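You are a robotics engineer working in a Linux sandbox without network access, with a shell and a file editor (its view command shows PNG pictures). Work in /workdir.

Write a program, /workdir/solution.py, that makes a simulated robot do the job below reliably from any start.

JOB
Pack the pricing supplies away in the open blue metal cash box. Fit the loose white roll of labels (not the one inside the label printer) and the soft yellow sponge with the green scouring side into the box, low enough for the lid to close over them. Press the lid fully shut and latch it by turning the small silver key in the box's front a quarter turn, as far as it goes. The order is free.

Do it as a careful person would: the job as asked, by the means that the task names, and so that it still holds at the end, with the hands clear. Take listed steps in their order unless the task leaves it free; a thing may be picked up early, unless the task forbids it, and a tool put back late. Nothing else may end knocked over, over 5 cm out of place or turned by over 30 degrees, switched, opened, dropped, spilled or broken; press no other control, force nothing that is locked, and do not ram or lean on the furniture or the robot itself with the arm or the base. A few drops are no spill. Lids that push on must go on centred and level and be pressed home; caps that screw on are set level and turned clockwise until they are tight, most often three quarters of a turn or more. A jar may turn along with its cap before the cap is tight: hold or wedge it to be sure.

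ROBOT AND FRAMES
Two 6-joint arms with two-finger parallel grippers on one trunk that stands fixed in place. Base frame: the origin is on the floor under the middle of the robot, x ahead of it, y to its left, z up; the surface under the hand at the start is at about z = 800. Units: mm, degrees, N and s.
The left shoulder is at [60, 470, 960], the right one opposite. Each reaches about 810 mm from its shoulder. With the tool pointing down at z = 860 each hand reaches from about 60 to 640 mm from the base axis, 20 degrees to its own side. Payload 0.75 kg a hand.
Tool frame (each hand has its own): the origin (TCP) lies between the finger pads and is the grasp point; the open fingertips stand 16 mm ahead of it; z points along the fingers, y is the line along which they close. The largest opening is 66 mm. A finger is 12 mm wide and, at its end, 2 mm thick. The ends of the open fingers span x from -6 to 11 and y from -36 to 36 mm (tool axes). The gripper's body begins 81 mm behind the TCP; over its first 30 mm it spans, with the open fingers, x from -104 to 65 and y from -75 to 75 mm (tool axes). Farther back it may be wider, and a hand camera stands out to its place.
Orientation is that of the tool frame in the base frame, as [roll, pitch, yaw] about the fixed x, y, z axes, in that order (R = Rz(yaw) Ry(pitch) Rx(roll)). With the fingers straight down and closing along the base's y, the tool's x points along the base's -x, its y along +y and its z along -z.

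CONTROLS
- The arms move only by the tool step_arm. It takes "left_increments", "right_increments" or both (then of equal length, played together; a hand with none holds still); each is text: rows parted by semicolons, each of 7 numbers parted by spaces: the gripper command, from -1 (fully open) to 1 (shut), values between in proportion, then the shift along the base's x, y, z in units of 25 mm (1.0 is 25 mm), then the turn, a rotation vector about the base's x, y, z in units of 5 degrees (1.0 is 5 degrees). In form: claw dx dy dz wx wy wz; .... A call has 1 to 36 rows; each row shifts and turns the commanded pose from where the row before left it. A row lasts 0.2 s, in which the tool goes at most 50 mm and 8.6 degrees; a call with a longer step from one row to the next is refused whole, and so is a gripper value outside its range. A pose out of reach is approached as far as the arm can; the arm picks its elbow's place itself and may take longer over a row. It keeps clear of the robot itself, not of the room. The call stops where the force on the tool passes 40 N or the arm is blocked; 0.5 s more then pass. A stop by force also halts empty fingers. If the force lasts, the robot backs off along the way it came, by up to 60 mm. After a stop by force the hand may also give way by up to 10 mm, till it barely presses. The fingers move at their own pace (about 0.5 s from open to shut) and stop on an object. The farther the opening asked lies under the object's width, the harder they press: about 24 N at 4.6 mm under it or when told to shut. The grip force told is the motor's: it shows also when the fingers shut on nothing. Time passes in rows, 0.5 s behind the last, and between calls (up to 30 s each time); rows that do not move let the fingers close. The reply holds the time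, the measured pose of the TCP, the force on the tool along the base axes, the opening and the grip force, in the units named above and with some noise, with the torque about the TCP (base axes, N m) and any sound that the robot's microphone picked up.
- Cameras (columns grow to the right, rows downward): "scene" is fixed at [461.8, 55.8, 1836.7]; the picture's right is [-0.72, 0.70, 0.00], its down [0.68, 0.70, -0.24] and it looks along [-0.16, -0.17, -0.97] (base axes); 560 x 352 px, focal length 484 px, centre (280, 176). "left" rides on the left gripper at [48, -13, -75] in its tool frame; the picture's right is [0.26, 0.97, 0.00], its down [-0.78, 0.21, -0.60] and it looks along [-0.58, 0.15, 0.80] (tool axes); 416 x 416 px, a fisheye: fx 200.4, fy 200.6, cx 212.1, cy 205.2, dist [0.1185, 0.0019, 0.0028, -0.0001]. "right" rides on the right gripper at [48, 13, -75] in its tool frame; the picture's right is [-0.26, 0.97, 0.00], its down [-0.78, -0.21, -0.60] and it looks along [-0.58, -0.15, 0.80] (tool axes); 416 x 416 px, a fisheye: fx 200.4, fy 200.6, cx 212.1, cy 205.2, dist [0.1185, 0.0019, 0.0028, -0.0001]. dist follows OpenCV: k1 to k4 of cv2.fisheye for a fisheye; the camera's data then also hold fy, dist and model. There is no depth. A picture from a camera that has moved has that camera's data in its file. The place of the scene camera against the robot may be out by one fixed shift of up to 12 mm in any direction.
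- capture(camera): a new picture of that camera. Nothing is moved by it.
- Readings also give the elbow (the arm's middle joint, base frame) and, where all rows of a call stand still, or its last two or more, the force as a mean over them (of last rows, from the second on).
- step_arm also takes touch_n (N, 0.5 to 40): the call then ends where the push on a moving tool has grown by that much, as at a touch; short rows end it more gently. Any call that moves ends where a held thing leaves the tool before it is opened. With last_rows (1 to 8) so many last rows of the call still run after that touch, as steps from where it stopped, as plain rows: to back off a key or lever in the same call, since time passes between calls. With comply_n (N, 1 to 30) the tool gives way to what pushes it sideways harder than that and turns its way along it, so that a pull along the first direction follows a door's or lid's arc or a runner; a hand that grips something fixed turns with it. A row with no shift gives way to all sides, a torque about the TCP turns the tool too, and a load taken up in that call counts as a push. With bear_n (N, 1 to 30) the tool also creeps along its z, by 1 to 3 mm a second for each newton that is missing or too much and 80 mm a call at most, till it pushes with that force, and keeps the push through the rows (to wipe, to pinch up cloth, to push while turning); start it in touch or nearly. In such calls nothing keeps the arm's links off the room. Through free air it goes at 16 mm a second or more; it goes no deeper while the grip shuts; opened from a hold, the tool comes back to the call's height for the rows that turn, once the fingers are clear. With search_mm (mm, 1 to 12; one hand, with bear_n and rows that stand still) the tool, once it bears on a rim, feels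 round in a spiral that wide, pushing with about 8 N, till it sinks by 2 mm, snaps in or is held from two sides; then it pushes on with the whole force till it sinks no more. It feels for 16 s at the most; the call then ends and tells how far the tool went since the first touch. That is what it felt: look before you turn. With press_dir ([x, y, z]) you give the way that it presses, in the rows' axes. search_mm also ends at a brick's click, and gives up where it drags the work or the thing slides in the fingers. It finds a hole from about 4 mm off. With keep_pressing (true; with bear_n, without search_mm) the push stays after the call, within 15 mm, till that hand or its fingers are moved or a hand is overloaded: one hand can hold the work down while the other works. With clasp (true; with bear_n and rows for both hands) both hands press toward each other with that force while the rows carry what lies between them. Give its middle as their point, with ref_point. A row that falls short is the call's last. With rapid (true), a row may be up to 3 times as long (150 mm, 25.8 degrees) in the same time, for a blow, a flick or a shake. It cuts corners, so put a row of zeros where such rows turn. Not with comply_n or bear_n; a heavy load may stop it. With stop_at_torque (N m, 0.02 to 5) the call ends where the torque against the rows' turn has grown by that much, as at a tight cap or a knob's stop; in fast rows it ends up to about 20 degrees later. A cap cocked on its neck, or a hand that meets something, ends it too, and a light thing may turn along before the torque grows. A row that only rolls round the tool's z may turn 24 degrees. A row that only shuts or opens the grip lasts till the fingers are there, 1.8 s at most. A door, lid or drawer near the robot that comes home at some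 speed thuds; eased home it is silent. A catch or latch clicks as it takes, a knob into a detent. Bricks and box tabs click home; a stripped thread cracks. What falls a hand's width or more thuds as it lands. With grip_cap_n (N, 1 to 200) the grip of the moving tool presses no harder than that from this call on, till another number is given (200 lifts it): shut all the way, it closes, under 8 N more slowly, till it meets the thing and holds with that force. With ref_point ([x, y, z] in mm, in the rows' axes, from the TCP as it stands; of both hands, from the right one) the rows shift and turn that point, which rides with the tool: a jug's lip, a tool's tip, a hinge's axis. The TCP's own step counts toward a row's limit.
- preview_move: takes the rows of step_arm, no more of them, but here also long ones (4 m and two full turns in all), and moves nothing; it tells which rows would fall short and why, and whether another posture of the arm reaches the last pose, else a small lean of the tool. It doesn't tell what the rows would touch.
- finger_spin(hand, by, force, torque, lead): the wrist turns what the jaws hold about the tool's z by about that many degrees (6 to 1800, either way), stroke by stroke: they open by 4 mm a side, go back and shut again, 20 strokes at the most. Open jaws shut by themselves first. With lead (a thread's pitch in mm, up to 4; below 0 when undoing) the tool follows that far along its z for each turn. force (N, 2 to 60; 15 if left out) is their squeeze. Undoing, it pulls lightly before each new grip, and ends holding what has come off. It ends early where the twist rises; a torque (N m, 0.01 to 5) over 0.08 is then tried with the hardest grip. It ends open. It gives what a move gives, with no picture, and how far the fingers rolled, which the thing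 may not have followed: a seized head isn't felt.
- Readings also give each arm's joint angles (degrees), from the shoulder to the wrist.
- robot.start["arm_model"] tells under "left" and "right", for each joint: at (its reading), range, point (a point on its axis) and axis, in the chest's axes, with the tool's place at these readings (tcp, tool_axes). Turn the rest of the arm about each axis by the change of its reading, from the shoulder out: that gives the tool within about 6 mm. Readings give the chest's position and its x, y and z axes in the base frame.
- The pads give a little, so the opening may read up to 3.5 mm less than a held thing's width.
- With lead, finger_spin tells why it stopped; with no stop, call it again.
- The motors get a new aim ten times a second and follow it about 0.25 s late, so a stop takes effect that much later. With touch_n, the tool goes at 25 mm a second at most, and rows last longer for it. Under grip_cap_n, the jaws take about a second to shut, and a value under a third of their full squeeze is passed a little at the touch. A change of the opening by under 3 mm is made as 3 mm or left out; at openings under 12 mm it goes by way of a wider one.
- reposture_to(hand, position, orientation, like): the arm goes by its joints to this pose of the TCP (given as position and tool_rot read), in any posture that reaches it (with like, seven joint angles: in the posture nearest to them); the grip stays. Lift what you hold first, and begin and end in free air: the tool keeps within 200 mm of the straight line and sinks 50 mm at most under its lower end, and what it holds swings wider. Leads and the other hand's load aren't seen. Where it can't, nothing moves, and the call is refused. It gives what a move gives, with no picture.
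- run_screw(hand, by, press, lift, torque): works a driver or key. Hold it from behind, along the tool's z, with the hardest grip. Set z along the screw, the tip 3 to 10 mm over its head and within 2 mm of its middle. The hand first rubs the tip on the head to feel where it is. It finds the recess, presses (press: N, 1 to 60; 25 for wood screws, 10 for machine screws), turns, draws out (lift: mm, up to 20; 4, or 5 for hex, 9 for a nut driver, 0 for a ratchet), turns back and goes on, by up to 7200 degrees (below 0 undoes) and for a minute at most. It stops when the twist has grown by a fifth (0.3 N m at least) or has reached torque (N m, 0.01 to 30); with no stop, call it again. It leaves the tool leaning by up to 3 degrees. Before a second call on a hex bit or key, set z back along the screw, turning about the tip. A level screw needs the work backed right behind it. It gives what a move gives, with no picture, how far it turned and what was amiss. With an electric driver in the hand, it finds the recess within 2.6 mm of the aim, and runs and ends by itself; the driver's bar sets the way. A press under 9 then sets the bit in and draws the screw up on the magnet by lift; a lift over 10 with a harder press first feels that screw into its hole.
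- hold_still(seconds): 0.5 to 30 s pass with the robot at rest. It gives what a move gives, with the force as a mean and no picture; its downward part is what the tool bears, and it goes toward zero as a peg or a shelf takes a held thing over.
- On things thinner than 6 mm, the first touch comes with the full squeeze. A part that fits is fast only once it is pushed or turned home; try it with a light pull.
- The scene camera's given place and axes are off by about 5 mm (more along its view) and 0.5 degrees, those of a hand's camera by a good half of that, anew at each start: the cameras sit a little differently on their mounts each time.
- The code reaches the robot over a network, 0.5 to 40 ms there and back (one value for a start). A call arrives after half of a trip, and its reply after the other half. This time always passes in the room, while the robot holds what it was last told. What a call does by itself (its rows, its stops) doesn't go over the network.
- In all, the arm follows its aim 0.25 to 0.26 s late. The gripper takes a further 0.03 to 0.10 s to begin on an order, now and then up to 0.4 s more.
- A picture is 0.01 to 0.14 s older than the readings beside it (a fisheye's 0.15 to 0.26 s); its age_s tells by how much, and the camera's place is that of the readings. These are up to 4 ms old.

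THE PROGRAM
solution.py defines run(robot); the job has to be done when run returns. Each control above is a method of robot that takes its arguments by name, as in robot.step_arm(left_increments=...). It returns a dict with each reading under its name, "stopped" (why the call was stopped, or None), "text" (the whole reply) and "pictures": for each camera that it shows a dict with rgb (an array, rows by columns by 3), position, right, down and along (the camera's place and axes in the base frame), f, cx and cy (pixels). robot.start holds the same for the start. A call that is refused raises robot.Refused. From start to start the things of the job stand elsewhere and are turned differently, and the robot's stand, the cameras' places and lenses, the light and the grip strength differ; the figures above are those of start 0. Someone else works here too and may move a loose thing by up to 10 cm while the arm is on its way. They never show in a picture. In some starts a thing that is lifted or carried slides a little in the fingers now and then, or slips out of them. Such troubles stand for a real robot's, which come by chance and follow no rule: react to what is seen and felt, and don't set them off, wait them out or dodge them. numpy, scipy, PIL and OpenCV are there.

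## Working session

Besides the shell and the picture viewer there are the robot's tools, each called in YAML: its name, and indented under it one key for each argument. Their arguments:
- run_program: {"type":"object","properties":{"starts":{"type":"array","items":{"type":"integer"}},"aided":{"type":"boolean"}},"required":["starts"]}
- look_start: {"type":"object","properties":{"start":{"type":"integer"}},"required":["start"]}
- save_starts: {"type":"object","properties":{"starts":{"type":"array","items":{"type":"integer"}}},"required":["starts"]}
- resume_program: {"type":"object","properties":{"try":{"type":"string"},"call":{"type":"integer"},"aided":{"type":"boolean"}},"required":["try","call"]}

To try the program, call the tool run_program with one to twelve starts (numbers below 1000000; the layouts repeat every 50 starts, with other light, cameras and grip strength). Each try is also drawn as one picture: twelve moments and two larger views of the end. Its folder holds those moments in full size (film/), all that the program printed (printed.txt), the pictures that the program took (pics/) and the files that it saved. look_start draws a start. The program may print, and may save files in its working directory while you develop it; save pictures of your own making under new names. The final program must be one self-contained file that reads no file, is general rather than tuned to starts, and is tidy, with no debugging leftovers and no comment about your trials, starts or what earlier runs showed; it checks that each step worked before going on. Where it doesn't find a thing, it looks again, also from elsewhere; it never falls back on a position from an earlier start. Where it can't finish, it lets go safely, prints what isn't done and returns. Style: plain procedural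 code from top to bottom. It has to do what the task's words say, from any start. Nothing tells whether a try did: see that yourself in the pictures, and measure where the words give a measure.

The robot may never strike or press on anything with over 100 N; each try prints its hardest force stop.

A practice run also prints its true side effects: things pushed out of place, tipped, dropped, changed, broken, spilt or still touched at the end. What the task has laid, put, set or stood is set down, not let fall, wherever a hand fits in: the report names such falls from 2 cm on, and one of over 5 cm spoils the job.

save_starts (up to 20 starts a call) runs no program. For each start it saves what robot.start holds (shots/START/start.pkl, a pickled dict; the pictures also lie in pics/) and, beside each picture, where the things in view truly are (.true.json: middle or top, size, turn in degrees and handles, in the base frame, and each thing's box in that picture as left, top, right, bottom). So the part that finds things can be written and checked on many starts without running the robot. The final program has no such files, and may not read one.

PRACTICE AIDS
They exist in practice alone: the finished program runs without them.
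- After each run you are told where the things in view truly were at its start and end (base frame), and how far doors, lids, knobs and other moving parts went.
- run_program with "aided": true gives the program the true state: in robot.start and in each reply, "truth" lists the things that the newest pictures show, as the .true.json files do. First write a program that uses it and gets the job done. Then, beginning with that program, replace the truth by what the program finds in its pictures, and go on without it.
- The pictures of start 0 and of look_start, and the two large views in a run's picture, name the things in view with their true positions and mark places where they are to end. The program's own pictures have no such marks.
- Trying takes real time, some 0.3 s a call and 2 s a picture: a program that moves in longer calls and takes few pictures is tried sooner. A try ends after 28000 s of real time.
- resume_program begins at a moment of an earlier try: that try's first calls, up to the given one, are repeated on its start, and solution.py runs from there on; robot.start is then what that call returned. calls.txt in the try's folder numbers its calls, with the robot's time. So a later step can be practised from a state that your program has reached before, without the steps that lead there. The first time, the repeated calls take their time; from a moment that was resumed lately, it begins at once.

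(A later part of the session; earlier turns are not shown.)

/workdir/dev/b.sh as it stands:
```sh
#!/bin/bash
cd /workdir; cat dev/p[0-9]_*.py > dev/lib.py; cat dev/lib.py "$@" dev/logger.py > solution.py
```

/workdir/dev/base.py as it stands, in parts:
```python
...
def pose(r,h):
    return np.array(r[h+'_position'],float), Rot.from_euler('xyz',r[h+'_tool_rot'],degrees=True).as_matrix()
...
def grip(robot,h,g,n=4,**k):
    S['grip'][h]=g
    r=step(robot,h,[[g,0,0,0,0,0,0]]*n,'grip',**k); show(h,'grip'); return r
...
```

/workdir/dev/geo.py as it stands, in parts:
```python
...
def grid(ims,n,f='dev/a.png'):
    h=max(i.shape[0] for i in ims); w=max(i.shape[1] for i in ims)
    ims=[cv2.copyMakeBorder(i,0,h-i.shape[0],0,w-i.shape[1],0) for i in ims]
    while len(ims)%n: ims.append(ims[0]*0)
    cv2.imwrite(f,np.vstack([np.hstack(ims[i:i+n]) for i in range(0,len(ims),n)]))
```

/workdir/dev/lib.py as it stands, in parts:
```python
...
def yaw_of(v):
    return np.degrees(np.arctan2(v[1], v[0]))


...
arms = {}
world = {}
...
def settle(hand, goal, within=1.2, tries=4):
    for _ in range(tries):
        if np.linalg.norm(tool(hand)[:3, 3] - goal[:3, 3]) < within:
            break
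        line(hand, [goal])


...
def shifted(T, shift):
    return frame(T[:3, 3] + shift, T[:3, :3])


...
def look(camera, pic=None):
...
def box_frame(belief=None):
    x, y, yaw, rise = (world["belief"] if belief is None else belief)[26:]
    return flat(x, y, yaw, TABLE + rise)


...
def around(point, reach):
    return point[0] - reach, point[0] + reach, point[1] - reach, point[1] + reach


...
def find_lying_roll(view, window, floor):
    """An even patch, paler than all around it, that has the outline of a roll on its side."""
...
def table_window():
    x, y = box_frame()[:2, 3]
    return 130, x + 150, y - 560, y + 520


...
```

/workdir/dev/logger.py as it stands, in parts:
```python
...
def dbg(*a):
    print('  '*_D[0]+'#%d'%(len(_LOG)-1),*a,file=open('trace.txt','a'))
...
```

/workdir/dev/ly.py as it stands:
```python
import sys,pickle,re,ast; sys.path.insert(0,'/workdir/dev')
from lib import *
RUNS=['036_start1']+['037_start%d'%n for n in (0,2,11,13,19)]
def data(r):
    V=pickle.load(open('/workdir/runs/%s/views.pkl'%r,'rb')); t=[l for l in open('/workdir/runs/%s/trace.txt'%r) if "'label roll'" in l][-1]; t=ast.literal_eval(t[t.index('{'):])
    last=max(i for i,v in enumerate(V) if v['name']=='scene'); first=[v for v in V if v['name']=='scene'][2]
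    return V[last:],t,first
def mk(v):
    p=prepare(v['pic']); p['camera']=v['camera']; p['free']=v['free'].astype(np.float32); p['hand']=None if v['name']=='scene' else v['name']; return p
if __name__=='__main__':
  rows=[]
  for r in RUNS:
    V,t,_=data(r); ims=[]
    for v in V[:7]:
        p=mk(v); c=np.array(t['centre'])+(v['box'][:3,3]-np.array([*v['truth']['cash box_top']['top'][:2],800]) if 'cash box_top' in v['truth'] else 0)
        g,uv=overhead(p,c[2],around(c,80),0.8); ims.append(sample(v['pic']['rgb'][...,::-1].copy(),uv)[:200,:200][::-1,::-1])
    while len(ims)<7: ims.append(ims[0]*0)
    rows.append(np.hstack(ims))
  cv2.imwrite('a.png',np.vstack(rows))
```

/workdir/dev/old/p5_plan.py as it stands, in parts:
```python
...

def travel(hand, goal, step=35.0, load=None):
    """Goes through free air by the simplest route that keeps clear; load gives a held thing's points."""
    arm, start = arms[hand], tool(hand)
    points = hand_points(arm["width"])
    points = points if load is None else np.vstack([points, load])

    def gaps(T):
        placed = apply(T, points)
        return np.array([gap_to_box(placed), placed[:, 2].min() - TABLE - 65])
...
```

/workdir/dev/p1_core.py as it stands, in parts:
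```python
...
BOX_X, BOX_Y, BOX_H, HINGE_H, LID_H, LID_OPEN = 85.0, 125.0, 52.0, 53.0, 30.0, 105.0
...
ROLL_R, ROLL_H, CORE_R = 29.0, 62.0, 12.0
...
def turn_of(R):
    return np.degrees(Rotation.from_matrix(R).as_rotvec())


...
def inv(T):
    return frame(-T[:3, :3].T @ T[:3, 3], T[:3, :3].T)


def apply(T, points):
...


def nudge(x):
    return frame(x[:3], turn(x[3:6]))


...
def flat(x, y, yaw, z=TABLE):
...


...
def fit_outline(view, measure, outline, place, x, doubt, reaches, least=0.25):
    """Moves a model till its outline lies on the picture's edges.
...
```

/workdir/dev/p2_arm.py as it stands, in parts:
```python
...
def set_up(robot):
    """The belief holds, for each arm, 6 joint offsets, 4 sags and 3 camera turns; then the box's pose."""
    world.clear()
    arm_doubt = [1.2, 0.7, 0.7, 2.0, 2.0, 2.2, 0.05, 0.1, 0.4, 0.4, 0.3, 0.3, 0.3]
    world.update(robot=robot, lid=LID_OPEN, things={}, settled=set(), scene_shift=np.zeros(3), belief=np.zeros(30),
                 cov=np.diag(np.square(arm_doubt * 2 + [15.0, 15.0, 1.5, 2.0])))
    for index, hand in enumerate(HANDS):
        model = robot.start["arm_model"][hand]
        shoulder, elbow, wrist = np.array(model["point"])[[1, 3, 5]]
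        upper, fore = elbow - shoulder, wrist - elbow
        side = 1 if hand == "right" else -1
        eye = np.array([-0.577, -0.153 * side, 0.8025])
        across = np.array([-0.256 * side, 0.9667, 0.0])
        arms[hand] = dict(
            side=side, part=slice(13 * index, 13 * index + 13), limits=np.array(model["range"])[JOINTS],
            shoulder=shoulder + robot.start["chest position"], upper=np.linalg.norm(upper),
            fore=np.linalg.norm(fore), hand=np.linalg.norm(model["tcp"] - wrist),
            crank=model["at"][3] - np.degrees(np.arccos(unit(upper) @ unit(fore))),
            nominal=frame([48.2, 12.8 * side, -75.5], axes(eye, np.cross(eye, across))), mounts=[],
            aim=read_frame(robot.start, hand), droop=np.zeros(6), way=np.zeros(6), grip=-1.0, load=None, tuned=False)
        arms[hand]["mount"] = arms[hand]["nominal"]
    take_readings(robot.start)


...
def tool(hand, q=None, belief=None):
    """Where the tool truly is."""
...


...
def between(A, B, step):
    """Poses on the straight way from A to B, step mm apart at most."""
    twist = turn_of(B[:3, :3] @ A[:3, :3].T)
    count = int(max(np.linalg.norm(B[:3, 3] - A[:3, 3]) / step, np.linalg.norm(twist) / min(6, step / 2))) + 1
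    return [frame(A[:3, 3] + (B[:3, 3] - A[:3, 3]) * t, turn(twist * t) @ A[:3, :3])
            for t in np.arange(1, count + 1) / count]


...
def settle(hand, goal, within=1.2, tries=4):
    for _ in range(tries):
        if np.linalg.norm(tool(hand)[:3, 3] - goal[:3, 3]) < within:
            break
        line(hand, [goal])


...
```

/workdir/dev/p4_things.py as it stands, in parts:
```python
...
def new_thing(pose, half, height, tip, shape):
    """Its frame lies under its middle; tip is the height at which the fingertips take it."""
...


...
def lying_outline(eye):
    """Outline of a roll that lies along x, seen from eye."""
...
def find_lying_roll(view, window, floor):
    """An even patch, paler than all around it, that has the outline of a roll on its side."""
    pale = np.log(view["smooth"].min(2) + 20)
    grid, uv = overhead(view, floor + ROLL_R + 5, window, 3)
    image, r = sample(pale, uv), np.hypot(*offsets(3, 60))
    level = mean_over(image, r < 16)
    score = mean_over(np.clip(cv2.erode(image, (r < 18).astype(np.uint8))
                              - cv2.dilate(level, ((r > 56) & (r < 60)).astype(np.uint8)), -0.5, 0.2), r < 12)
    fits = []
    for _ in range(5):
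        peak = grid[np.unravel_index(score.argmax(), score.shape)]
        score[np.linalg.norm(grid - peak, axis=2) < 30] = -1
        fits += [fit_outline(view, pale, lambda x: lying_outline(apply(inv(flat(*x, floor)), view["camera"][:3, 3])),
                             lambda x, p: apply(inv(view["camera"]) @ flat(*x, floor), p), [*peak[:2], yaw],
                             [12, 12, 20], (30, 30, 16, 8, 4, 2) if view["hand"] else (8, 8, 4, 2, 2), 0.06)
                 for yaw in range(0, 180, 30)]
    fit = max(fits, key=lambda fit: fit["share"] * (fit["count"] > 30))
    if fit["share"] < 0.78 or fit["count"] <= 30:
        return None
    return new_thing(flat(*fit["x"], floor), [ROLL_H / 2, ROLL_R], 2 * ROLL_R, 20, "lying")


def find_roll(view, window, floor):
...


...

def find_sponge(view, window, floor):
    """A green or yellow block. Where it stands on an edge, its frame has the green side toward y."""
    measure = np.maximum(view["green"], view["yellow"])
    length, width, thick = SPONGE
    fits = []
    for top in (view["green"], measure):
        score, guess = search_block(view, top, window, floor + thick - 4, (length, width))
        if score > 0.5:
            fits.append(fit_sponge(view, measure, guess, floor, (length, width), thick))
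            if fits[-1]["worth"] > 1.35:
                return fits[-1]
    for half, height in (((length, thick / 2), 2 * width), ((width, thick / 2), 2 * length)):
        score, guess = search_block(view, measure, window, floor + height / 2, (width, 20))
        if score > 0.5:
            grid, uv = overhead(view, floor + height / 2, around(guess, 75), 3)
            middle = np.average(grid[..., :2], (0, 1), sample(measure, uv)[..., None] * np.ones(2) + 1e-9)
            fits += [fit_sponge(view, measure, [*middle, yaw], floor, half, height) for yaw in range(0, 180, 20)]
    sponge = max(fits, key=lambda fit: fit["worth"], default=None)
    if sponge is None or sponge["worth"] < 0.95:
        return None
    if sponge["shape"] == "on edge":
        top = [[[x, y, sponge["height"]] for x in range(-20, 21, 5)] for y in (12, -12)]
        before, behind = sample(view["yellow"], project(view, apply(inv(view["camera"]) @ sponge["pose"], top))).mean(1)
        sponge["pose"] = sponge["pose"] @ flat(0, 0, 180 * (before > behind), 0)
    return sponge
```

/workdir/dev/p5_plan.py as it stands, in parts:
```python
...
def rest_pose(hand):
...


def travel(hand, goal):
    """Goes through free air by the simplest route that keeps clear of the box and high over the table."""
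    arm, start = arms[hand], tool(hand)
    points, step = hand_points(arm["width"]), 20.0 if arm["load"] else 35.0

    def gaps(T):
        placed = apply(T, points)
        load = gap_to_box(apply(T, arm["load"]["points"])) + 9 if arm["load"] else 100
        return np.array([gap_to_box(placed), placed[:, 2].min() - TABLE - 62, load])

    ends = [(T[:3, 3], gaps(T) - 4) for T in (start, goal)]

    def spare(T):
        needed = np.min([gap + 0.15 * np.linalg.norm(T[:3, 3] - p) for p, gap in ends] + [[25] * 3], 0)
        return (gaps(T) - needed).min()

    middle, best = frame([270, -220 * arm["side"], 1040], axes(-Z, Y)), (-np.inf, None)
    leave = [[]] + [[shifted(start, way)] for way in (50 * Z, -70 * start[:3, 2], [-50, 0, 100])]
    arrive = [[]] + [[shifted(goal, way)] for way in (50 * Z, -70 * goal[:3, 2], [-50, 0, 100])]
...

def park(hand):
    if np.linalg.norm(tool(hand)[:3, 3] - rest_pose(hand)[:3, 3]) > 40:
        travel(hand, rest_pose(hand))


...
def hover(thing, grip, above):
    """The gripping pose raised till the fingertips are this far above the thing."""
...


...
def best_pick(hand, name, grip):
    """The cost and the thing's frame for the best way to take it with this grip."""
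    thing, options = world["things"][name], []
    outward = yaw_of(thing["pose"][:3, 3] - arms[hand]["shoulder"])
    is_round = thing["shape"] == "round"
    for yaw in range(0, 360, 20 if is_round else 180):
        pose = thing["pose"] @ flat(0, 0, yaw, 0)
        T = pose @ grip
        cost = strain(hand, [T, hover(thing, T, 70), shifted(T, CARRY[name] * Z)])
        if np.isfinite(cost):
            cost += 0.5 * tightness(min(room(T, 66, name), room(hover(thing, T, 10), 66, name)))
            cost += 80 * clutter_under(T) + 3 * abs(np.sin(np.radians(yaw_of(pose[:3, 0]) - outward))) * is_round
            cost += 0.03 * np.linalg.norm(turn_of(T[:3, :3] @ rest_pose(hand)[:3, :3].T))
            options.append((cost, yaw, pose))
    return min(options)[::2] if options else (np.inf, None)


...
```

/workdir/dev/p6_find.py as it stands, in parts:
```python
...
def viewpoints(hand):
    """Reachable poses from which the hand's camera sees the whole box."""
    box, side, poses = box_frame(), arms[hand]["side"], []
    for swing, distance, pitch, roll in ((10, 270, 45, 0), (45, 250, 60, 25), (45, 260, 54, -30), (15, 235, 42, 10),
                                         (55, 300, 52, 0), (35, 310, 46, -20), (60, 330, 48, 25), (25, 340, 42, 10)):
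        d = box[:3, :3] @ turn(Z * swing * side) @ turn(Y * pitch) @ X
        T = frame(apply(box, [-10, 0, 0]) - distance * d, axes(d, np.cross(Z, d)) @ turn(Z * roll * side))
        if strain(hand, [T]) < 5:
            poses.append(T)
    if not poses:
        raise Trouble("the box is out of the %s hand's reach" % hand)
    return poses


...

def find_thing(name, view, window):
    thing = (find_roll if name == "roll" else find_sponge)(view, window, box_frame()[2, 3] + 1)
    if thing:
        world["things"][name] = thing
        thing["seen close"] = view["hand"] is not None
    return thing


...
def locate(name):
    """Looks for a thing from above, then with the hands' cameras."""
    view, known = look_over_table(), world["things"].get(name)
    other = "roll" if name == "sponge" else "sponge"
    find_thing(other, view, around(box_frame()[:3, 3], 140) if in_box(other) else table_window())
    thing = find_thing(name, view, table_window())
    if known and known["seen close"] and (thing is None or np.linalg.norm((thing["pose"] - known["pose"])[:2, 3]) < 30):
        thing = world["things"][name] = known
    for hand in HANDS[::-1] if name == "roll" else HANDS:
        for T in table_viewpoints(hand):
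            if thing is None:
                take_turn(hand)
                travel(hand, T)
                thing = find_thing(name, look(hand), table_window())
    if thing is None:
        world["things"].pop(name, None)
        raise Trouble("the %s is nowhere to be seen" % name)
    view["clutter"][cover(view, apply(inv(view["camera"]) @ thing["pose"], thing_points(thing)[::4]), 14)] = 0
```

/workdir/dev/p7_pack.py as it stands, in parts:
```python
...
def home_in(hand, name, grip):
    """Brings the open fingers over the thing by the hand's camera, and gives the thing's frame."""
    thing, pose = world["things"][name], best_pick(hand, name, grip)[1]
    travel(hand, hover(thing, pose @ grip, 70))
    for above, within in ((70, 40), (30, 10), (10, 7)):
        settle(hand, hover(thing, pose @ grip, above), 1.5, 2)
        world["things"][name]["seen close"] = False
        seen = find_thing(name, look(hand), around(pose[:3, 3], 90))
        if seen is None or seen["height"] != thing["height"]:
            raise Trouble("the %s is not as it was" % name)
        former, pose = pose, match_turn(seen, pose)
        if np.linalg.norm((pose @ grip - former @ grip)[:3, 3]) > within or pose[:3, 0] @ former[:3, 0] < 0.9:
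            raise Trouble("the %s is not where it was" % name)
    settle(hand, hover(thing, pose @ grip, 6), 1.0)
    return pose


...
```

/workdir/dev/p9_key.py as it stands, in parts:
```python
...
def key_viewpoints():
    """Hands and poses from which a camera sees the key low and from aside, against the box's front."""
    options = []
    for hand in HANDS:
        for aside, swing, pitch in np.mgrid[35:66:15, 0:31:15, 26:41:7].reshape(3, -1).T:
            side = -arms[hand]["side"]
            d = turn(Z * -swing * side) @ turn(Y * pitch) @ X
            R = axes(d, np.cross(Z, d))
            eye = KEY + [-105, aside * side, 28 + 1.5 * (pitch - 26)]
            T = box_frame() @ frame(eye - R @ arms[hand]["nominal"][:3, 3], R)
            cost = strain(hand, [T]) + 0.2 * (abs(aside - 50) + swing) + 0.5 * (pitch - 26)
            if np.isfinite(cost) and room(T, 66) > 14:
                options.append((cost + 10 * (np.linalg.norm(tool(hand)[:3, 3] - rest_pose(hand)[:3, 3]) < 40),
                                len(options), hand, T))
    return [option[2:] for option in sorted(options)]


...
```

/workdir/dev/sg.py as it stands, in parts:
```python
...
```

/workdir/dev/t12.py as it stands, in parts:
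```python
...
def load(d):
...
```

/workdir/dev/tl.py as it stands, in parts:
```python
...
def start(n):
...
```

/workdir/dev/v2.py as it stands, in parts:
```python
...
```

```bash
cd /workdir; python dev/s.py 046 | sed 's/#[0-9]*!the [a-z]* arm was stopped: lost the thing//g; s/w0.0.0..//g' | cut -c1-520; for r in 69 71; do grep "find_thing" runs/046_start$r/trace.txt | cut -c1-140 | sed -n 6,20p; done
```

```text
046_start67 s:l w14.9/5.9 w0.0/2.0 #43!DROP sponge 17 [-180.   82.   14.] None  w0.0/2.3 s:r w19.5/5.3 r:r #93!DROP roll -12 [   3. -107.   81.] 4  #99nobox #101 STOP  row 3 right : force on tool passed  #105!the roll did not go down to its place #111nobox #129thud K0/-0.0 (l,(36,0,1)) K90/90.0  t=312 cpu 16 R(472,63,835) S(488,-50,820) B(471,0,828) L-0.0 K90.0
046_start69 s:l w15.0/6.2 #41thud  #43!DROP sponge -14 [-20.  28.  18.] None   r:r #66!DROP roll 3 [  14. -175.   27.] 90  r:r #75noroll/right #75!the roll is not as it was r:r #82noroll/right #82!the roll is not as it was r:r #89noroll/right #89!the roll is not as it was r:r #96noroll/right #96!the roll is not as it was r:r #103noroll/right #103!the roll is not as it was r:r #110noroll/right #110!the roll is not as it was r:r #117noroll/right #117!the roll is not as it was  t=209 cpu 24 R(485,-175,829) S(451,28,82
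046_start70 s:l w13.4/6.8 w0.0/15.8 #44!DROP sponge 11 [ 14. 176.  31.] None  w0.0/16.0 s:l #52!the sponge is not as it was s:l~ w19.3/6.1 #74nobox s:r w21.0/6.6 r:r #126!DROP roll 5 [ -87. -103.   82.] 0  #132nobox #137!the roll did not go down to its place #143nobox #161thud K0/-0.0 (l,(36,0,1)) K91/90.0  t=365 cpu 21 R(502,79,835) S(488,-42,820) B(470,0,828) L-0.0 K90.0
046_start71 s:l w21.6/5.2  #45!DROP sponge 13 [-124.   54.   33.] None   s:l #57!the sponge is not as it was s:l~ #65!the sponge is not as it was s:l #75!the sponge is not as it was #80nosponge/scene s:l~ #84!the sponge is not as it was s:l #94!the sponge is not as it was #99nosponge/scene s:l~ #103!the sponge is not as it was #106nosponge/scene s:l #113!the sponge is not as it was  t=190 cpu 25 R(250,-182,831) S(354,53,835) B(471,0,828) L105.0 K-0.0
046_start74 s:l w19.9/5.3  #46!DROP sponge 8 [  4. 172.  32.] None   s:l~ w19.3/5.6 #71nobox s:l~ w20.7/5.7 #96nobox s:l w20.8/5.8 r:r #149!DROP roll -2 [-36. -57.  32.] 90  #162thud K-1/-0.0 (l,(36,0,1)) K90/90.0  t=357 cpu 24 R(441,-59,833) S(483,17,820) B(471,0,828) L-0.0 K90.0
046_start77 s:l w14.8/5.6 #45thud w0.8/0.0 #47!DROP sponge -4 [-35.  45.  32.] None  w0.8/0.0 r:r #68!DROP roll 0 [-113. -158.   26.] 90  r:r #105thud K0/-0.0 (l,(36,0,1)) K90/90.0  t=255 cpu 16 R(471,-56,833) S(438,44,835) B(470,1,828) L-0.0 K90.0
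    #47 < find_thing (roll, scene:19) = [455.2 -368.9 803.1 y0] h62 | R(457,-364,831) S(451,28,820) B(471,0,828) L105.0 K-0.0
    #47 < find_thing (sponge, scene:19) = [450.9 26.1 803.1 y165] h31 | R(457,-364,831) S(451,28,820) B(471,0,828) L105.0 K-0.0
    #48 < find_thing (sponge, scene:20) = [451.1 26.0 803.1 y165] h31 | R(457,-364,831) S(451,28,820) B(471,0,828) L105.0 K-0.0
    #48 < find_thing (roll, scene:20) = [455.2 -368.9 803.1 y0] h62 | R(457,-364,831) S(451,28,820) B(471,0,828) L105.0 K-0.0
      #52 < find_thing (roll, right:21) = [455.9 -365.6 803.1 y0] h62 | R(457,-364,831) S(451,28,820) B(471,0,828) L105.0 K-0.0
      #55 < find_thing (roll, right:22) = [455.5 -365.4 803.1 y0] h62 | R(457,-364,831) S(451,28,820) B(471,0,828) L105.0 K-0.0
      #58 < find_thing (roll, right:23) = [455.1 -365.5 803.1 y0] h62 | R(457,-364,831) S(451,28,820) B(471,0,828) L105.0 K-0.0
    #70 < find_thing (sponge, scene:25) = [451.1 26.1 803.1 y165] h31 | R(485,-175,829) S(451,28,820) B(471,0,828) L105.0 K-0.0
    #70 < find_thing (roll, scene:25) = [480.8 -181.4 803.1 y88] h58 | R(485,-175,829) S(451,28,820) B(471,0,828) L105.0 K-0.0
      #75 < find_thing (roll, right:26) = None | R(485,-175,829) S(451,28,820) B(471,0,828) L105.0 K-0.0
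    #78 < find_thing (sponge, scene:28) = [451.1 26.0 803.1 y165] h31 | R(485,-175,829) S(451,28,820) B(471,0,828) L105.0 K-0.0
    #78 < find_thing (roll, scene:28) = [480.7 -181.4 803.1 y88] h58 | R(485,-175,829) S(451,28,820) B(471,0,828) L105.0 K-0.0
      #82 < find_thing (roll, right:29) = None | R(485,-175,829) S(451,28,820) B(471,0,828) L105.0 K-0.0
    #85 < find_thing (sponge, scene:31) = [451.1 26.0 803.1 y165] h31 | R(485,-175,829) S(451,28,820) B(471,0,828) L105.0 K-0.0
    #85 < find_thing (roll, scene:31) = [480.8 -181.4 803.1 y88] h58 | R(485,-175,829) S(451,28,820) B(471,0,828) L105.0 K-0.0
    #49 < find_thing (roll, scene:19) = [253.3 -181.1 803.2 y0] h62 | R(250,-182,831) S(354,53,835) B(471,0,828) L105.0 K-0.0
    #49 < find_thing (sponge, scene:19) = [357.7 50.9 803.2 y77] h31 | R(250,-182,831) S(354,53,835) B(471,0,828) L105.0 K-0.0
      #54 < find_thing (sponge, left:20) = [364.6 49.5 803.2 y85] h31 | R(250,-182,831) S(354,53,835) B(471,0,828) L105.0 K-0.0
      #57 < find_thing (sponge, left:21) = [351.2 55.3 803.2 y83] h63 | R(250,-182,831) S(354,53,835) B(471,0,828) L105.0 K-0.0
    #62 < find_thing (roll, scene:23) = [253.3 -181.1 803.2 y0] h62 | R(250,-182,831) S(354,53,835) B(471,0,828) L105.0 K-0.0
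    #62 < find_thing (sponge, scene:23) = [357.8 51.0 803.2 y77] h31 | R(250,-182,831) S(354,53,835) B(471,0,828) L105.0 K-0.0
      #65 < find_thing (sponge, left:24) = [362.9 52.5 803.2 y86] h31 | R(250,-182,831) S(354,53,835) B(471,0,828) L105.0 K-0.0
    #68 < find_thing (roll, scene:26) = [253.3 -181.1 803.2 y0] h62 | R(250,-182,831) S(354,53,835) B(471,0,828) L105.0 K-0.0
    #68 < find_thing (sponge, scene:26) = [357.8 50.9 803.2 y77] h31 | R(250,-182,831) S(354,53,835) B(471,0,828) L105.0 K-0.0
      #72 < find_thing (sponge, left:27) = [364.9 50.1 803.2 y86] h31 | R(250,-182,831) S(354,53,835) B(471,0,828) L105.0 K-0.0
      #75 < find_thing (sponge, left:28) = [350.6 55.5 803.2 y85] h63 | R(250,-182,831) S(354,53,835) B(471,0,828) L105.0 K-0.0
    #80 < find_thing (roll, scene:30) = [253.3 -181.1 803.2 y0] h62 | R(250,-182,831) S(354,53,835) B(471,0,828) L105.0 K-0.0
    #80 < find_thing (sponge, scene:30) = None | R(250,-182,831) S(354,53,835) B(471,0,828) L105.0 K-0.0
      #84 < find_thing (sponge, left:31) = [362.4 53.1 803.2 y86] h31 | R(250,-182,831) S(354,53,835) B(471,0,828) L105.0 K-0.0
    #87 < find_thing (roll, scene:33) = [253.3 -181.1 803.2 y0] h62 | R(250,-182,831) S(354,53,835) B(471,0,828) L105.0 K-0.0
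```

```bash
cd /workdir/dev; cat t28.py; python v2.py 4 340 046_start69:26 046_start71:20 046_start71:21 046_start71:24 043_start51:28 046_start70:20 046_start71:19 046_start77:19
```

```text
from sg import *
import tl,lib,glob,ly
tl.start(1)
def f(name,v,c,scene_only=False):
    world['belief'][26:]=[*v['box'][:2,3],yaw_of(v['box'][:3,0]),v['box'][2,3]-800]; world['things']={}
    t=find_thing(name,mk(v),table_window() if v['name']=='scene' else around(c,90))
    return v['name'][0]+':'+('%.0f%s%d(%.0f,%.0f,y%.0f)'%(100*t.get('worth',0),t['shape'][0],t['height'],*(t['pose'][:2,3]-c[:2]),yaw_of(t['pose'][:3,0])) if t else '-')
for r,t,V in cases():
    c=np.array(t['centre']); print(r,t['centre'],' '.join(f('sponge',v,c) for v in V[1:8] if v['name']!='scene' or v is V[1]))
for r in []:
    V,t,first=ly.data(r); print(r,' '.join(f('roll',v,np.array(t['centre'])) for v in V[:5]))
for d in sorted(glob.glob('/workdir/runs/035*')):
    V=[v for v in pickle.load(open(d+'/views.pkl','rb')) if v['n']>26 and v['lid']>0]; S=[v for v in V if v['name']=='scene']; H=[v for v in V if v['name']!='scene']
    print(d[-11:],' '.join(f('sponge',v,np.array(v['truth']['sponge']['centre'])) for v in (S[0],S[-1],H[0],H[1],H[2],H[4])))
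```

View /workdir/dev/a.png

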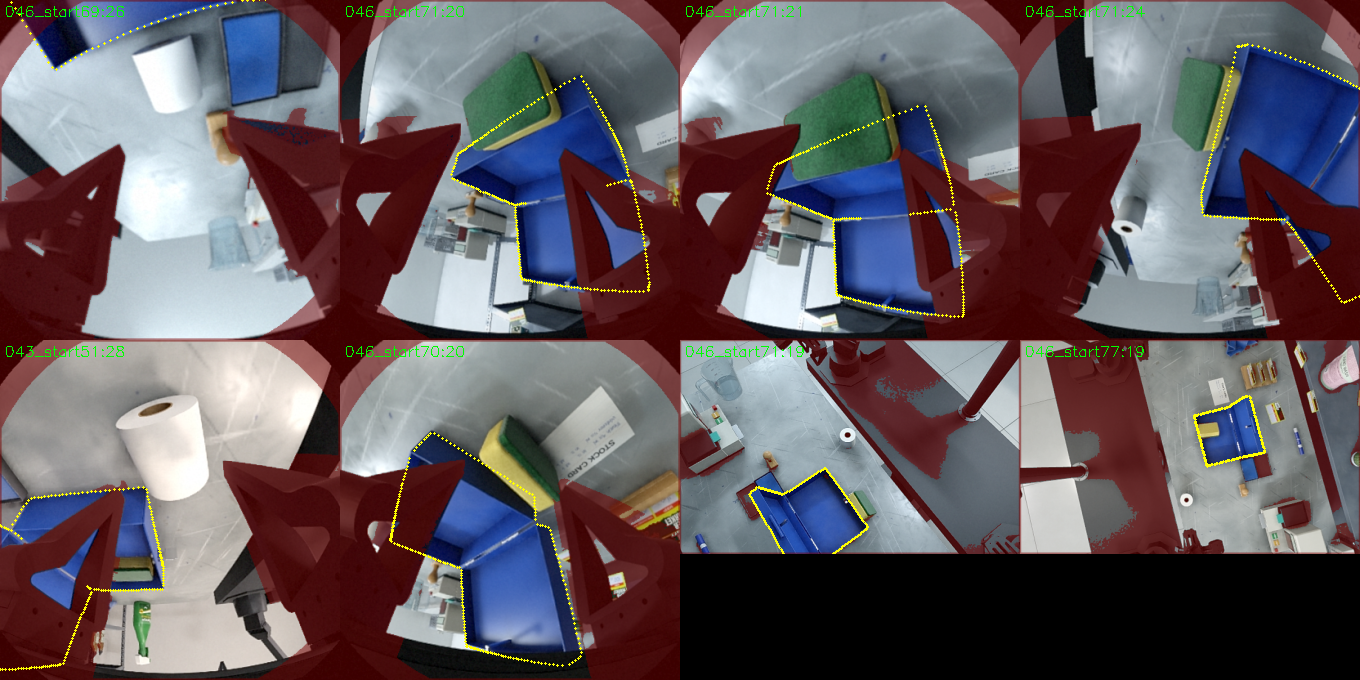

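```bash
cd /workdir/dev; cat sg.py | head -20; cat > t32.py <<'EOF'
from sg import *
import tl,lib,glob
tl.start(1)
F=[]; f0=lib.fit_outline
def spy(*a,**k):
    r=f0(*a,**k); F.append(r); return r
lib.fit_outline=spy
for d in sorted(glob.glob('/workdir/runs/04[356]*'))+sorted(glob.glob('/workdir/runs/03[67]*')):
    V=pickle.load(open(d+'/views.pkl','rb')); o=[]
    for i,v in enumerate(V):
        t=v['truth'].get('label roll')
        if not t or t.get('tilt',0)<80 or v['lid']==0 or t['centre'][2]>840: continue
        c=np.array(t['centre'])
        if v['name']!='scene' and (np.linalg.norm(v['tool'][:2,3]-c[:2])>60 or v['tool'][2,3]<865): continue
        if v['name']=='scene' and o and o[-1][0]=='s': continue
        world['belief'][26:]=[*v['box'][:2,3],yaw_of(v['box'][:3,0]),v['box'][2,3]-800]; world['things']={}
        F.clear(); r=find_lying_roll(mk(v),table_window() if v['name']=='scene' else around(c,90),box_frame()[2,3]+1)
        b=max(F,key=lambda f:f['share']*(f['count']>30)); near=[f for f in F if np.linalg.norm(f['x'][:2]-c[:2]-[5,0])<13]; far=[f['share'] for f in F if np.linalg.norm(f['x'][:2]-c[:2])>25 and f['count']>30]
        o.append('%s%d:%.0f/%.0f(%.0f,%.0f,y%.0f)'%(v['name'][0],i,100*b['share'],100*max(far+[0]),*(b['x'][:2]-c[:2]),b['x'][2]%180))
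    if o: print(d[14:],' '.join(o[:7]))
EOF
python t32.py
```

```text
import sys,pickle,re; sys.path.insert(0,'/workdir/dev')
from lib import *
from ly import mk
def cases():
  for r in ['038_start5']+['039_start%d'%n for n in (17,20,21,24)]:
    V=pickle.load(open('/workdir/runs/%s/views.pkl'%r,'rb'))
    for m in re.findall(r'RES .* view (\d+)',open('/workdir/runs/%s/trace.txt'%r).read()):
        i=int(m); t=V[i]['truth']['sponge']; yield r,t,[v for v in V[i-1:] if np.linalg.norm(np.array(v['truth']['sponge']['centre'])-t['centre'])<4]
if __name__=='__main__':
  rows=[]
  for r,t,V in cases():
    ims=[]
    for v in [V[1],V[0]]+[v for v in V[2:] if v['name']!='scene'][:4]:
        p=mk(v); g,uv=overhead(p,t['centre'][2],around(t['centre'],100),1.25); ims.append(sample(v['pic']['rgb'][...,::-1].copy(),uv)[:160,:160][::-1,::-1])
    while len(ims)<6: ims.append(ims[0]*0)
    rows.append(np.hstack(ims))
  if len(rows)%2: rows.append(rows[0]*0)
  cv2.imwrite('a.png',np.hstack([np.vstack(rows[:len(rows)//2]),np.vstack(rows[len(rows)//2:])]))
043_start51 s24:69/0(12,-9,y13) r26:95/0(6,-3,y102) r27:98/0(5,-2,y102) r28:98/0(5,-2,y102) s29:79/0(6,-8,y103) r31:97/0(5,-2,y102) r32:97/0(5,-2,y102)
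045_start55 s29:0/0(316,-346,y0) r31:100/0(7,1,y85) r32:97/0(8,0,y85) r33:100/0(7,0,y85) r34:100/0(8,0,y85) r36:94/0(7,5,y76)
045_start61 s29:100/0(2,-3,y88) r31:92/0(3,-1,y88) r32:89/0(2,-1,y89) r33:81/0(2,-0,y89) r35:88/0(3,-0,y90)
045_start68 s29:100/0(8,1,y18)
046_start69 s24:100/78(-4,-6,y88) r26:55/0(-2,-7,y89) s27:100/78(-4,-6,y88) r29:56/0(-2,-8,y90) s30:100/78(-4,-6,y88) r32:56/0(-1,-8,y90) s33:100/78(-4,-6,y88)
046_start74 s43:100/61(4,-6,y89)
046_start77 s24:95/73(-2,-7,y27) r26:100/0(-3,-6,y27) r27:100/0(-3,-5,y28) r28:88/0(-4,-4,y28) r30:97/0(0,-5,y75)
036_start1 s19:97/0(7,-2,y179) r23:100/0(7,-1,y0) r24:98/0(6,-1,y180) r25:100/0(5,-1,y180) r26:100/0(6,-1,y180) r27:91/0(4,-1,y180) r28:100/0(4,-1,y180)
037_start0 s19:53/53(175,-403,y90) r23:100/0(11,-2,y0) r24:100/51(11,-2,y0) r25:95/0(11,-2,y0) r26:100/0(10,-1,y0) r27:60/0(10,3,y0) r28:100/0(10,-1,y0)
037_start11 s19:0/0(-35,-493,y0) r23:98/0(3,-3,y0) r24:100/0(2,-3,y0) r25:100/0(2,-3,y0) r26:100/0(3,-2,y0) r27:100/0(2,-3,y0) r28:95/0(3,-3,y0)
037_start13 s19:69/69(204,305,y90) r23:100/0(2,1,y4) r24:100/0(1,1,y4) r25:97/0(2,1,y4) r26:100/0(3,1,y4) r27:100/0(2,0,y4) r28:98/0(2,1,y4)
037_start19 s19:62/62(172,-383,y85) r23:100/0(-0,1,y180) r24:84/0(-1,2,y180) r25:97/0(-0,0,y0) r26:97/0(-1,1,y180) r27:55/0(-3,4,y180) r28:70/0(-1,2,y0)
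037_start2 s19:48/48(-103,318,y30) r23:91/0(-0,3,y4) r24:100/0(-1,3,y4) r25:97/0(-1,3,y4) r26:100/0(-0,4,y4) r27:100/0(-1,2,y4) r28:100/0(-1,3,y4)
```

```bash
cd /workdir/dev; cat ed.py; python - <<'EOF'
import re
def sub(f,a,b):
    s=open(f).read(); assert s.count(a)==1,(f,a,s.count(a)); open(f,'w').write(s.replace(a,b))
sub('p2_arm.py','''    world.update(robot=robot, lid=LID_OPEN, things={}, settled=set(), scene_shift=np.zeros(3), belief=np.zeros(30),
                 cov=np.diag(np.square(arm_doubt * 2 + [15.0, 15.0, 1.5, 2.0])))''',
'''    world.update(robot=robot, lid=LID_OPEN, things={}, settled=set(), tried=[], scene_shift=np.zeros(3),
                 belief=np.zeros(30), cov=np.diag(np.square(arm_doubt * 2 + [15.0, 15.0, 1.5, 2.0])))''')
sub('p2_arm.py',', load=None, tuned=False)',', load=None)')
sub('p5_plan.py','''            cost += 0.03 * np.linalg.norm(turn_of(T[:3, :3] @ rest_pose(hand)[:3, :3].T))
''','''            cost += 0.03 * angle_between(T, rest_pose(hand))
            cost += 20 * sum(angle_between(T, old) < 20 and distance(T, old) < 40 for old in world["tried"])
''')
sub('p5_plan.py','''    """The cost and the thing's frame for the best way to take it with this grip."""''','''    """The cost and the thing's frame for the best way to take it with this grip; a way not yet tried is preferred."""''')
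sub('p1_core.py','''def nudge(x):''','''def distance(A, B):
    return np.linalg.norm(A[:3, 3] - B[:3, 3])


def angle_between(A, B):
    return np.linalg.norm(turn_of(A[:3, :3] @ B[:3, :3].T))


def nudge(x):''')
sub('p2_arm.py','np.linalg.norm(B[:3, 3] - A[:3, 3]) / step','distance(A, B) / step')
sub('p2_arm.py','np.linalg.norm(tool(hand)[:3, 3] - goal[:3, 3]) < within','distance(tool(hand), goal) < within')
sub('p5_plan.py','''def park(hand):
    if np.linalg.norm(tool(hand)[:3, 3] - rest_pose(hand)[:3, 3]) > 40:
''','''def parked(hand):
    return distance(tool(hand), rest_pose(hand)) < 40


def park(hand):
    if not parked(hand):
''')
sub('p5_plan.py','''    ends = [(T[:3, 3], gaps(T) - 4) for T in (start, goal)]''','''    ends = [(T, gaps(T) - 4) for T in (start, goal)]''')
sub('p5_plan.py','''gap + 0.15 * np.linalg.norm(T[:3, 3] - p) for p, gap in ends]''','''gap + 0.15 * distance(T, end) for end, gap in ends]''')
sub('p9_key.py','''                options.append((cost + 10 * (np.linalg.norm(tool(hand)[:3, 3] - rest_pose(hand)[:3, 3]) < 40),
                                len(options), hand, T))''','''                options.append((cost + 10 * parked(hand), len(options), hand, T))''')
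sub('p6_find.py','''np.linalg.norm((thing["pose"] - known["pose"])[:2, 3]) < 30''','''distance(thing["pose"], known["pose"]) < 30''')
sub('p6_find.py','''    for swing, distance, pitch, roll in''','''    for swing, away, pitch, roll in''')
sub('p6_find.py','''((10, 270, 45, 0), (45, 250, 60, 25), (45, 260, 54, -30), (15, 235, 42, 10),
                                         (55''','''((10, 270, 45, 0), (45, 250, 60, 25), (45, 260, 54, -30), (15, 235, 42, 10),
                                     (55''')
sub('p6_find.py','- distance * d','- away * d')
sub('p6_find.py','''def find_thing(name, view, window):
    thing = (find_roll if name == "roll" else find_sponge)(view, window, box_frame()[2, 3] + 1)
''','''def find_thing(name, view, window, lowest=0):
    floor = box_frame()[2, 3] + 1
    thing = find_roll(view, window, floor) if name == "roll" else find_sponge(view, window, floor, lowest)
''')
sub('p4_things.py','''def find_sponge(view, window, floor):
    """A green or yellow block. Where it stands on an edge, its frame has the green side toward y."""''','''def find_sponge(view, window, floor, lowest):
    """A green or yellow block at least this high. Where it stands on an edge, its frame has the green side toward y."""''')
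sub('p4_things.py','''        if score > 0.5:
            fits.append(''','''        if score > 0.5 and thick >= lowest:
            fits.append(''')
sub('p4_things.py','''        if score > 0.5:
            grid, uv''','''        if score > 0.5 and height >= lowest:
            grid, uv''')
sub('p4_things.py','''    fits = []
    for _ in range(5):
        peak = grid[np.unravel_index(score.argmax(), score.shape)]
        score[np.linalg.norm(grid - peak, axis=2) < 30] = -1
        fits += [fit_outline(view, pale, lambda x: lying_outline(apply(inv(flat(*x, floor)), view["camera"][:3, 3])),
                             lambda x, p: apply(inv(view["camera"]) @ flat(*x, floor), p), [*peak[:2], yaw],
                             [12, 12, 20], (30, 30, 16, 8, 4, 2) if view["hand"] else (8, 8, 4, 2, 2), 0.06)
                 for yaw in range(0, 180, 30)]
    fit = max(fits, key=lambda fit: fit["share"] * (fit["count"] > 30))
    if fit["share"] < 0.78 or fit["count"] <= 30:
        return None
    return new_thing(flat(*fit["x"], floor), [ROLL_H / 2, ROLL_R], 2 * ROLL_R, 20, "lying")
''','''    places = [grid.mean((0, 1))]
    for _ in range(5):
        places.append(grid[np.unravel_index(score.argmax(), score.shape)])
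        score[np.linalg.norm(grid - places[-1], axis=2) < 30] = -1

    def worth(fit):
        """Less of the outline will do in the window's middle, where the roll is expected."""
        return (fit["count"] > 30) * (fit["share"] + 0.27 * (np.linalg.norm(fit["x"][:2] - places[0][:2]) < 15))

    fit = max((fit_outline(view, pale, lambda x: lying_outline(apply(inv(flat(*x, floor)), view["camera"][:3, 3])),
                           lambda x, p: apply(inv(view["camera"]) @ flat(*x, floor), p), [*place[:2], yaw],
                           [12, 12, 20], (30, 30, 16, 8, 4, 2) if view["hand"] else (8, 8, 4, 2, 2), 0.06)
               for place in places for yaw in range(0, 180, 30)), key=worth)
    if worth(fit) < 0.79:
        return None
    return new_thing(flat(*fit["x"], floor), [ROLL_H / 2, ROLL_R], 2 * ROLL_R, 20, "lying")
''')
sub('p7_pack.py','''    travel(hand, hover(thing, pose @ grip, 70))
''','''    lowest = thing["height"] * thing["seen close"]  # a leaning sponge looks flat from some sides
    world["tried"].append(pose @ grip)
    travel(hand, hover(thing, pose @ grip, 70))
''')
sub('p7_pack.py','''look(hand), around(pose[:3, 3], 90))
        if seen''','''look(hand), around(pose[:3, 3], 90), lowest)
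        if seen''')
sub('p7_pack.py','''np.linalg.norm((pose @ grip - former @ grip)[:3, 3]) > within''','''distance(pose @ grip, former @ grip) > within''')
EOF
grep -n "tuned" p*.py; cd ..; dev/b.sh dev/e19.py; cd dev; python t28.py | tail -9 | cut -c1-170
```

```text
def sub(fn,old,new,cnt=1):
    s=open(fn).read(); assert old in s,(fn,old); open(fn,'w').write(s.replace(old,new,cnt))
def cut(fn,a,b,new):
    s=open(fn).read(); i=s.index(a); j=s.index(b,i) if b else len(s); open(fn,'w').write(s[:i]+new+s[j:])
039_start24 [448.0, 98.0, 851.0] s:115f31(2,-6,y122) l:103f31(33,3,y97) l:- l:- l:- r:110o63(22,13,y91)
/035_start0 s:145f31(7,2,y25) s:159f31(11,-2,y136) l:149f31(8,-2,y24) l:150f31(8,-2,y24) l:153f31(7,-2,y25) l:118f31(5,-5,y136)
035_start16 s:156f31(6,2,y54) s:- l:150f31(6,1,y54) l:155f31(6,1,y54) l:155f31(6,1,y54) l:141f31(6,-1,y136)
/035_start2 s:149f31(4,8,y60) s:154f31(1,5,y98) l:149f31(-3,3,y60) l:155f31(-3,2,y60) l:155f31(-3,3,y60) l:145f31(1,4,y62)
035_start22 s:150f31(8,-3,y74) s:- l:149f31(9,-3,y73) l:154f31(9,-3,y73) l:155f31(9,-3,y73) l:148f31(10,-4,y39)
035_start26 s:137f31(3,-3,y139) s:157f31(3,-3,y131) l:149f31(1,-4,y139) l:151f31(2,-5,y139) l:157f31(2,-4,y139) l:150f31(3,-4,y131)
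035_start28 s:147f31(2,4,y168) s:152f31(5,2,y134) l:150f31(2,-2,y168) l:152f31(2,-2,y168) l:154f31(2,-1,y168) l:139f31(7,-1,y134)
/035_start4 s:144f31(2,2,y144) s:122f31(5,6,y118) l:151f31(-4,5,y144) l:153f31(-4,4,y144) l:154f31(-4,4,y144) l:149f31(0,4,y78)
/035_start7 s:146f31(9,1,y48) s:158f31(6,-2,y46) l:151f31(6,-1,y48) l:155f31(5,-1,y48) l:156f31(5,-1,y48) l:151f31(7,-2,y47)
```

run_program:
  starts: [69,71]
  aided: true

```text
start 69: the program ran to its end; ended at 265 s after 143 calls; force stops 0; side effects: sponge tipped; picture: runs/047_start69/film.png
truly, at the start (base frame, mm): label roll middle [457.0, -364.0, 831.0], turned -123.0 degrees; cash box top [478.0, 0.0, 803.0], turned -90.0 degrees; sponge middle [462.0, 369.0, 816.0]; cash box lid middle [601.0, 0.0, 933.0], turned to 105.0 degrees (shut 0.0, open 105.0); cash box key middle [381.0, 4.0, 826.0], turned to -0.0 degrees (shut 0.0, open 90.0); cash box middle [471.0, 0.0, 828.0], turned -90.0 degrees; stock card middle [540.0, 220.0, 800.0], turned -90.0 degrees; rubber stamp middle [530.0, -280.0, 839.0], turned -90.0 degrees
truly, at the end (base frame, mm): label roll middle [469.0, -57.0, 833.0], turned -15.0 degrees; cash box lid middle [467.0, 0.0, 876.0], turned to -0.0 degrees (shut 0.0, open 105.0); cash box key middle [381.0, 2.0, 832.0], turned to 90.0 degrees (shut 0.0, open 90.0); spray bottle middle [525.0, 580.0, 935.0], turned -70.0 degrees; rubber stamp middle [530.0, -280.0, 839.0], turned -90.0 degrees; measuring jug middle [530.0, -660.0, 872.0], turned 10.0 degrees; stock card middle [540.0, 220.0, 800.0], turned -90.0 degrees; print key middle [612.0, -516.0, 852.0], slid to -0.0 (shut 0.0, open 3.0)
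truly, parts that move: cash box lid turns from 0 (shut) to 105 (open) degrees: 105 at the start, -0 to 105 on the way, -0 at the end; cash box key turns from 0 (shut) to 90 (open) degrees: -0 at the start, -0 to 90 on the way, 90 at the end; print key slides from 0 (shut) to 3 (open) mm: -0 at the start, -0 to -0 on the way, -0 at the end; spray bottle trigger turns from 0 (shut) to 20 (open) degrees: -0 at the start, -0 to -0 on the way, -0 at the end; clear key slides from 0 (shut) to 3 (open) mm: -0 at the start, -0 to -0 on the way, -0 at the end; label station lid turns from 0 (shut) to 105 (open) degrees: -0 at the start, -0 to -0 on the way, -0 at the end; power slider slides from 0 (shut) to 16 (open) mm: 0 at the start, 0 to 0 on the way, 0 at the end
Setback: the left arm was stopped: lost the thing.
Setback: the right arm was stopped: lost the thing.
The roll and the sponge are in the box, the lid is shut and the key is turned.

start 71: the program ran to its end; ended at 318 s after 174 calls; force stops 0; side effects: none; picture: runs/047_start71/film.png
truly, at the start (base frame, mm): label roll middle [250.0, -182.0, 831.0], turned -4.0 degrees; cash box top [478.0, 0.0, 803.0], turned -90.0 degrees; sponge middle [310.0, 178.0, 816.0]; cash box lid middle [601.0, 0.0, 933.0], turned to 105.0 degrees (shut 0.0, open 105.0); cash box key middle [381.0, 4.0, 826.0], turned to -0.0 degrees (shut 0.0, open 90.0); cash box middle [471.0, 0.0, 828.0], turned -90.0 degrees; rubber stamp middle [530.0, -280.0, 839.0], turned -90.0 degrees
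truly, at the end (base frame, mm): label roll middle [441.0, -30.0, 833.0], turned -90.0 degrees; cash box lid middle [472.0, -3.0, 876.0], turned to -0.0 degrees (shut 0.0, open 105.0); cash box key middle [386.0, -1.0, 832.0], turned to 90.0 degrees (shut 0.0, open 90.0); spray bottle middle [525.0, 580.0, 935.0], turned -70.0 degrees; rubber stamp middle [530.0, -280.0, 839.0], turned -90.0 degrees; measuring jug middle [530.0, -660.0, 872.0], turned 10.0 degrees; stock card middle [540.0, 220.0, 800.0], turned -90.0 degrees; print key middle [612.0, -516.0, 852.0], slid to -0.0 (shut 0.0, open 3.0)
truly, parts that move: cash box lid turns from 0 (shut) to 105 (open) degrees: 105 at the start, -0 to 105 on the way, -0 at the end; cash box key turns from 0 (shut) to 90 (open) degrees: -0 at the start, -0 to 90 on the way, 90 at the end; spray bottle trigger turns from 0 (shut) to 20 (open) degrees: -0 at the start, -0 to -0 on the way, -0 at the end; print key slides from 0 (shut) to 3 (open) mm: -0 at the start, -0 to -0 on the way, -0 at the end
Setback: the left arm was stopped: lost the thing.
Setback: the right arm was stopped: lost the thing.
The roll and the sponge are in the box, the lid is shut and the key is turned.
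```

```bash
cd /workdir; cat > dev/e20.py <<'EOF'
_inj={}
def _rng():
    if 'rng' not in _inj: _inj['rng']=np.random.default_rng(int(abs(world['robot'].start['left_position'][0])*10)+SEED)
    return _inj['rng']
def _once(k):
    if k in _inj: return False
    _inj[k]=1; return True
def _off(r):
    a=_rng().uniform(0,2*np.pi); return r*np.array([np.cos(a),np.sin(a),0])
_loc=locate
def locate(name):
    _loc(name)
    if 'A' in MODES and _once('A'+name):
        t=world['things'][name]; d=_off(_rng().uniform(30,100)); t['pose']=shifted(t['pose'],d); dbg('TROUBLE INJ A',d.round())
_hi=home_in
def home_in(hand,name,grip):
    p=_hi(hand,name,grip)
    if 'B' in MODES and _once('B'+name):
        d=_off(_rng().uniform(15,45)); p=shifted(p,d); world['things'][name]['pose']=shifted(world['things'][name]['pose'],d); dbg('TROUBLE INJ B',d.round())
        settle(hand,hover(world['things'][name],p@grip,6))
    return p
def _boxmove(k):
    if 'C' in MODES and _once(k):
        d=_off(_rng().uniform(20,90)); d[0]=-abs(d[0]) if _rng().random()<0.6 else d[0]; y=_rng().uniform(-6,6)
        world['belief']=world['belief'].copy(); world['belief'][26:29]+=[d[0],d[1],y]; dbg('TROUBLE INJ',k,d.round(),round(y))
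_pd=put_down
def put_down(hand): _boxmove('put'+arms[hand]['load']['name']); _pd(hand)
_vb=view_box
def view_box(hand):
    import inspect
    v=_vb(hand); _boxmove(inspect.stack()[1].function); return v
SEED=0; MODES='AB'
EOF
dev/b.sh dev/e20.py
```

```text
(no output)
```

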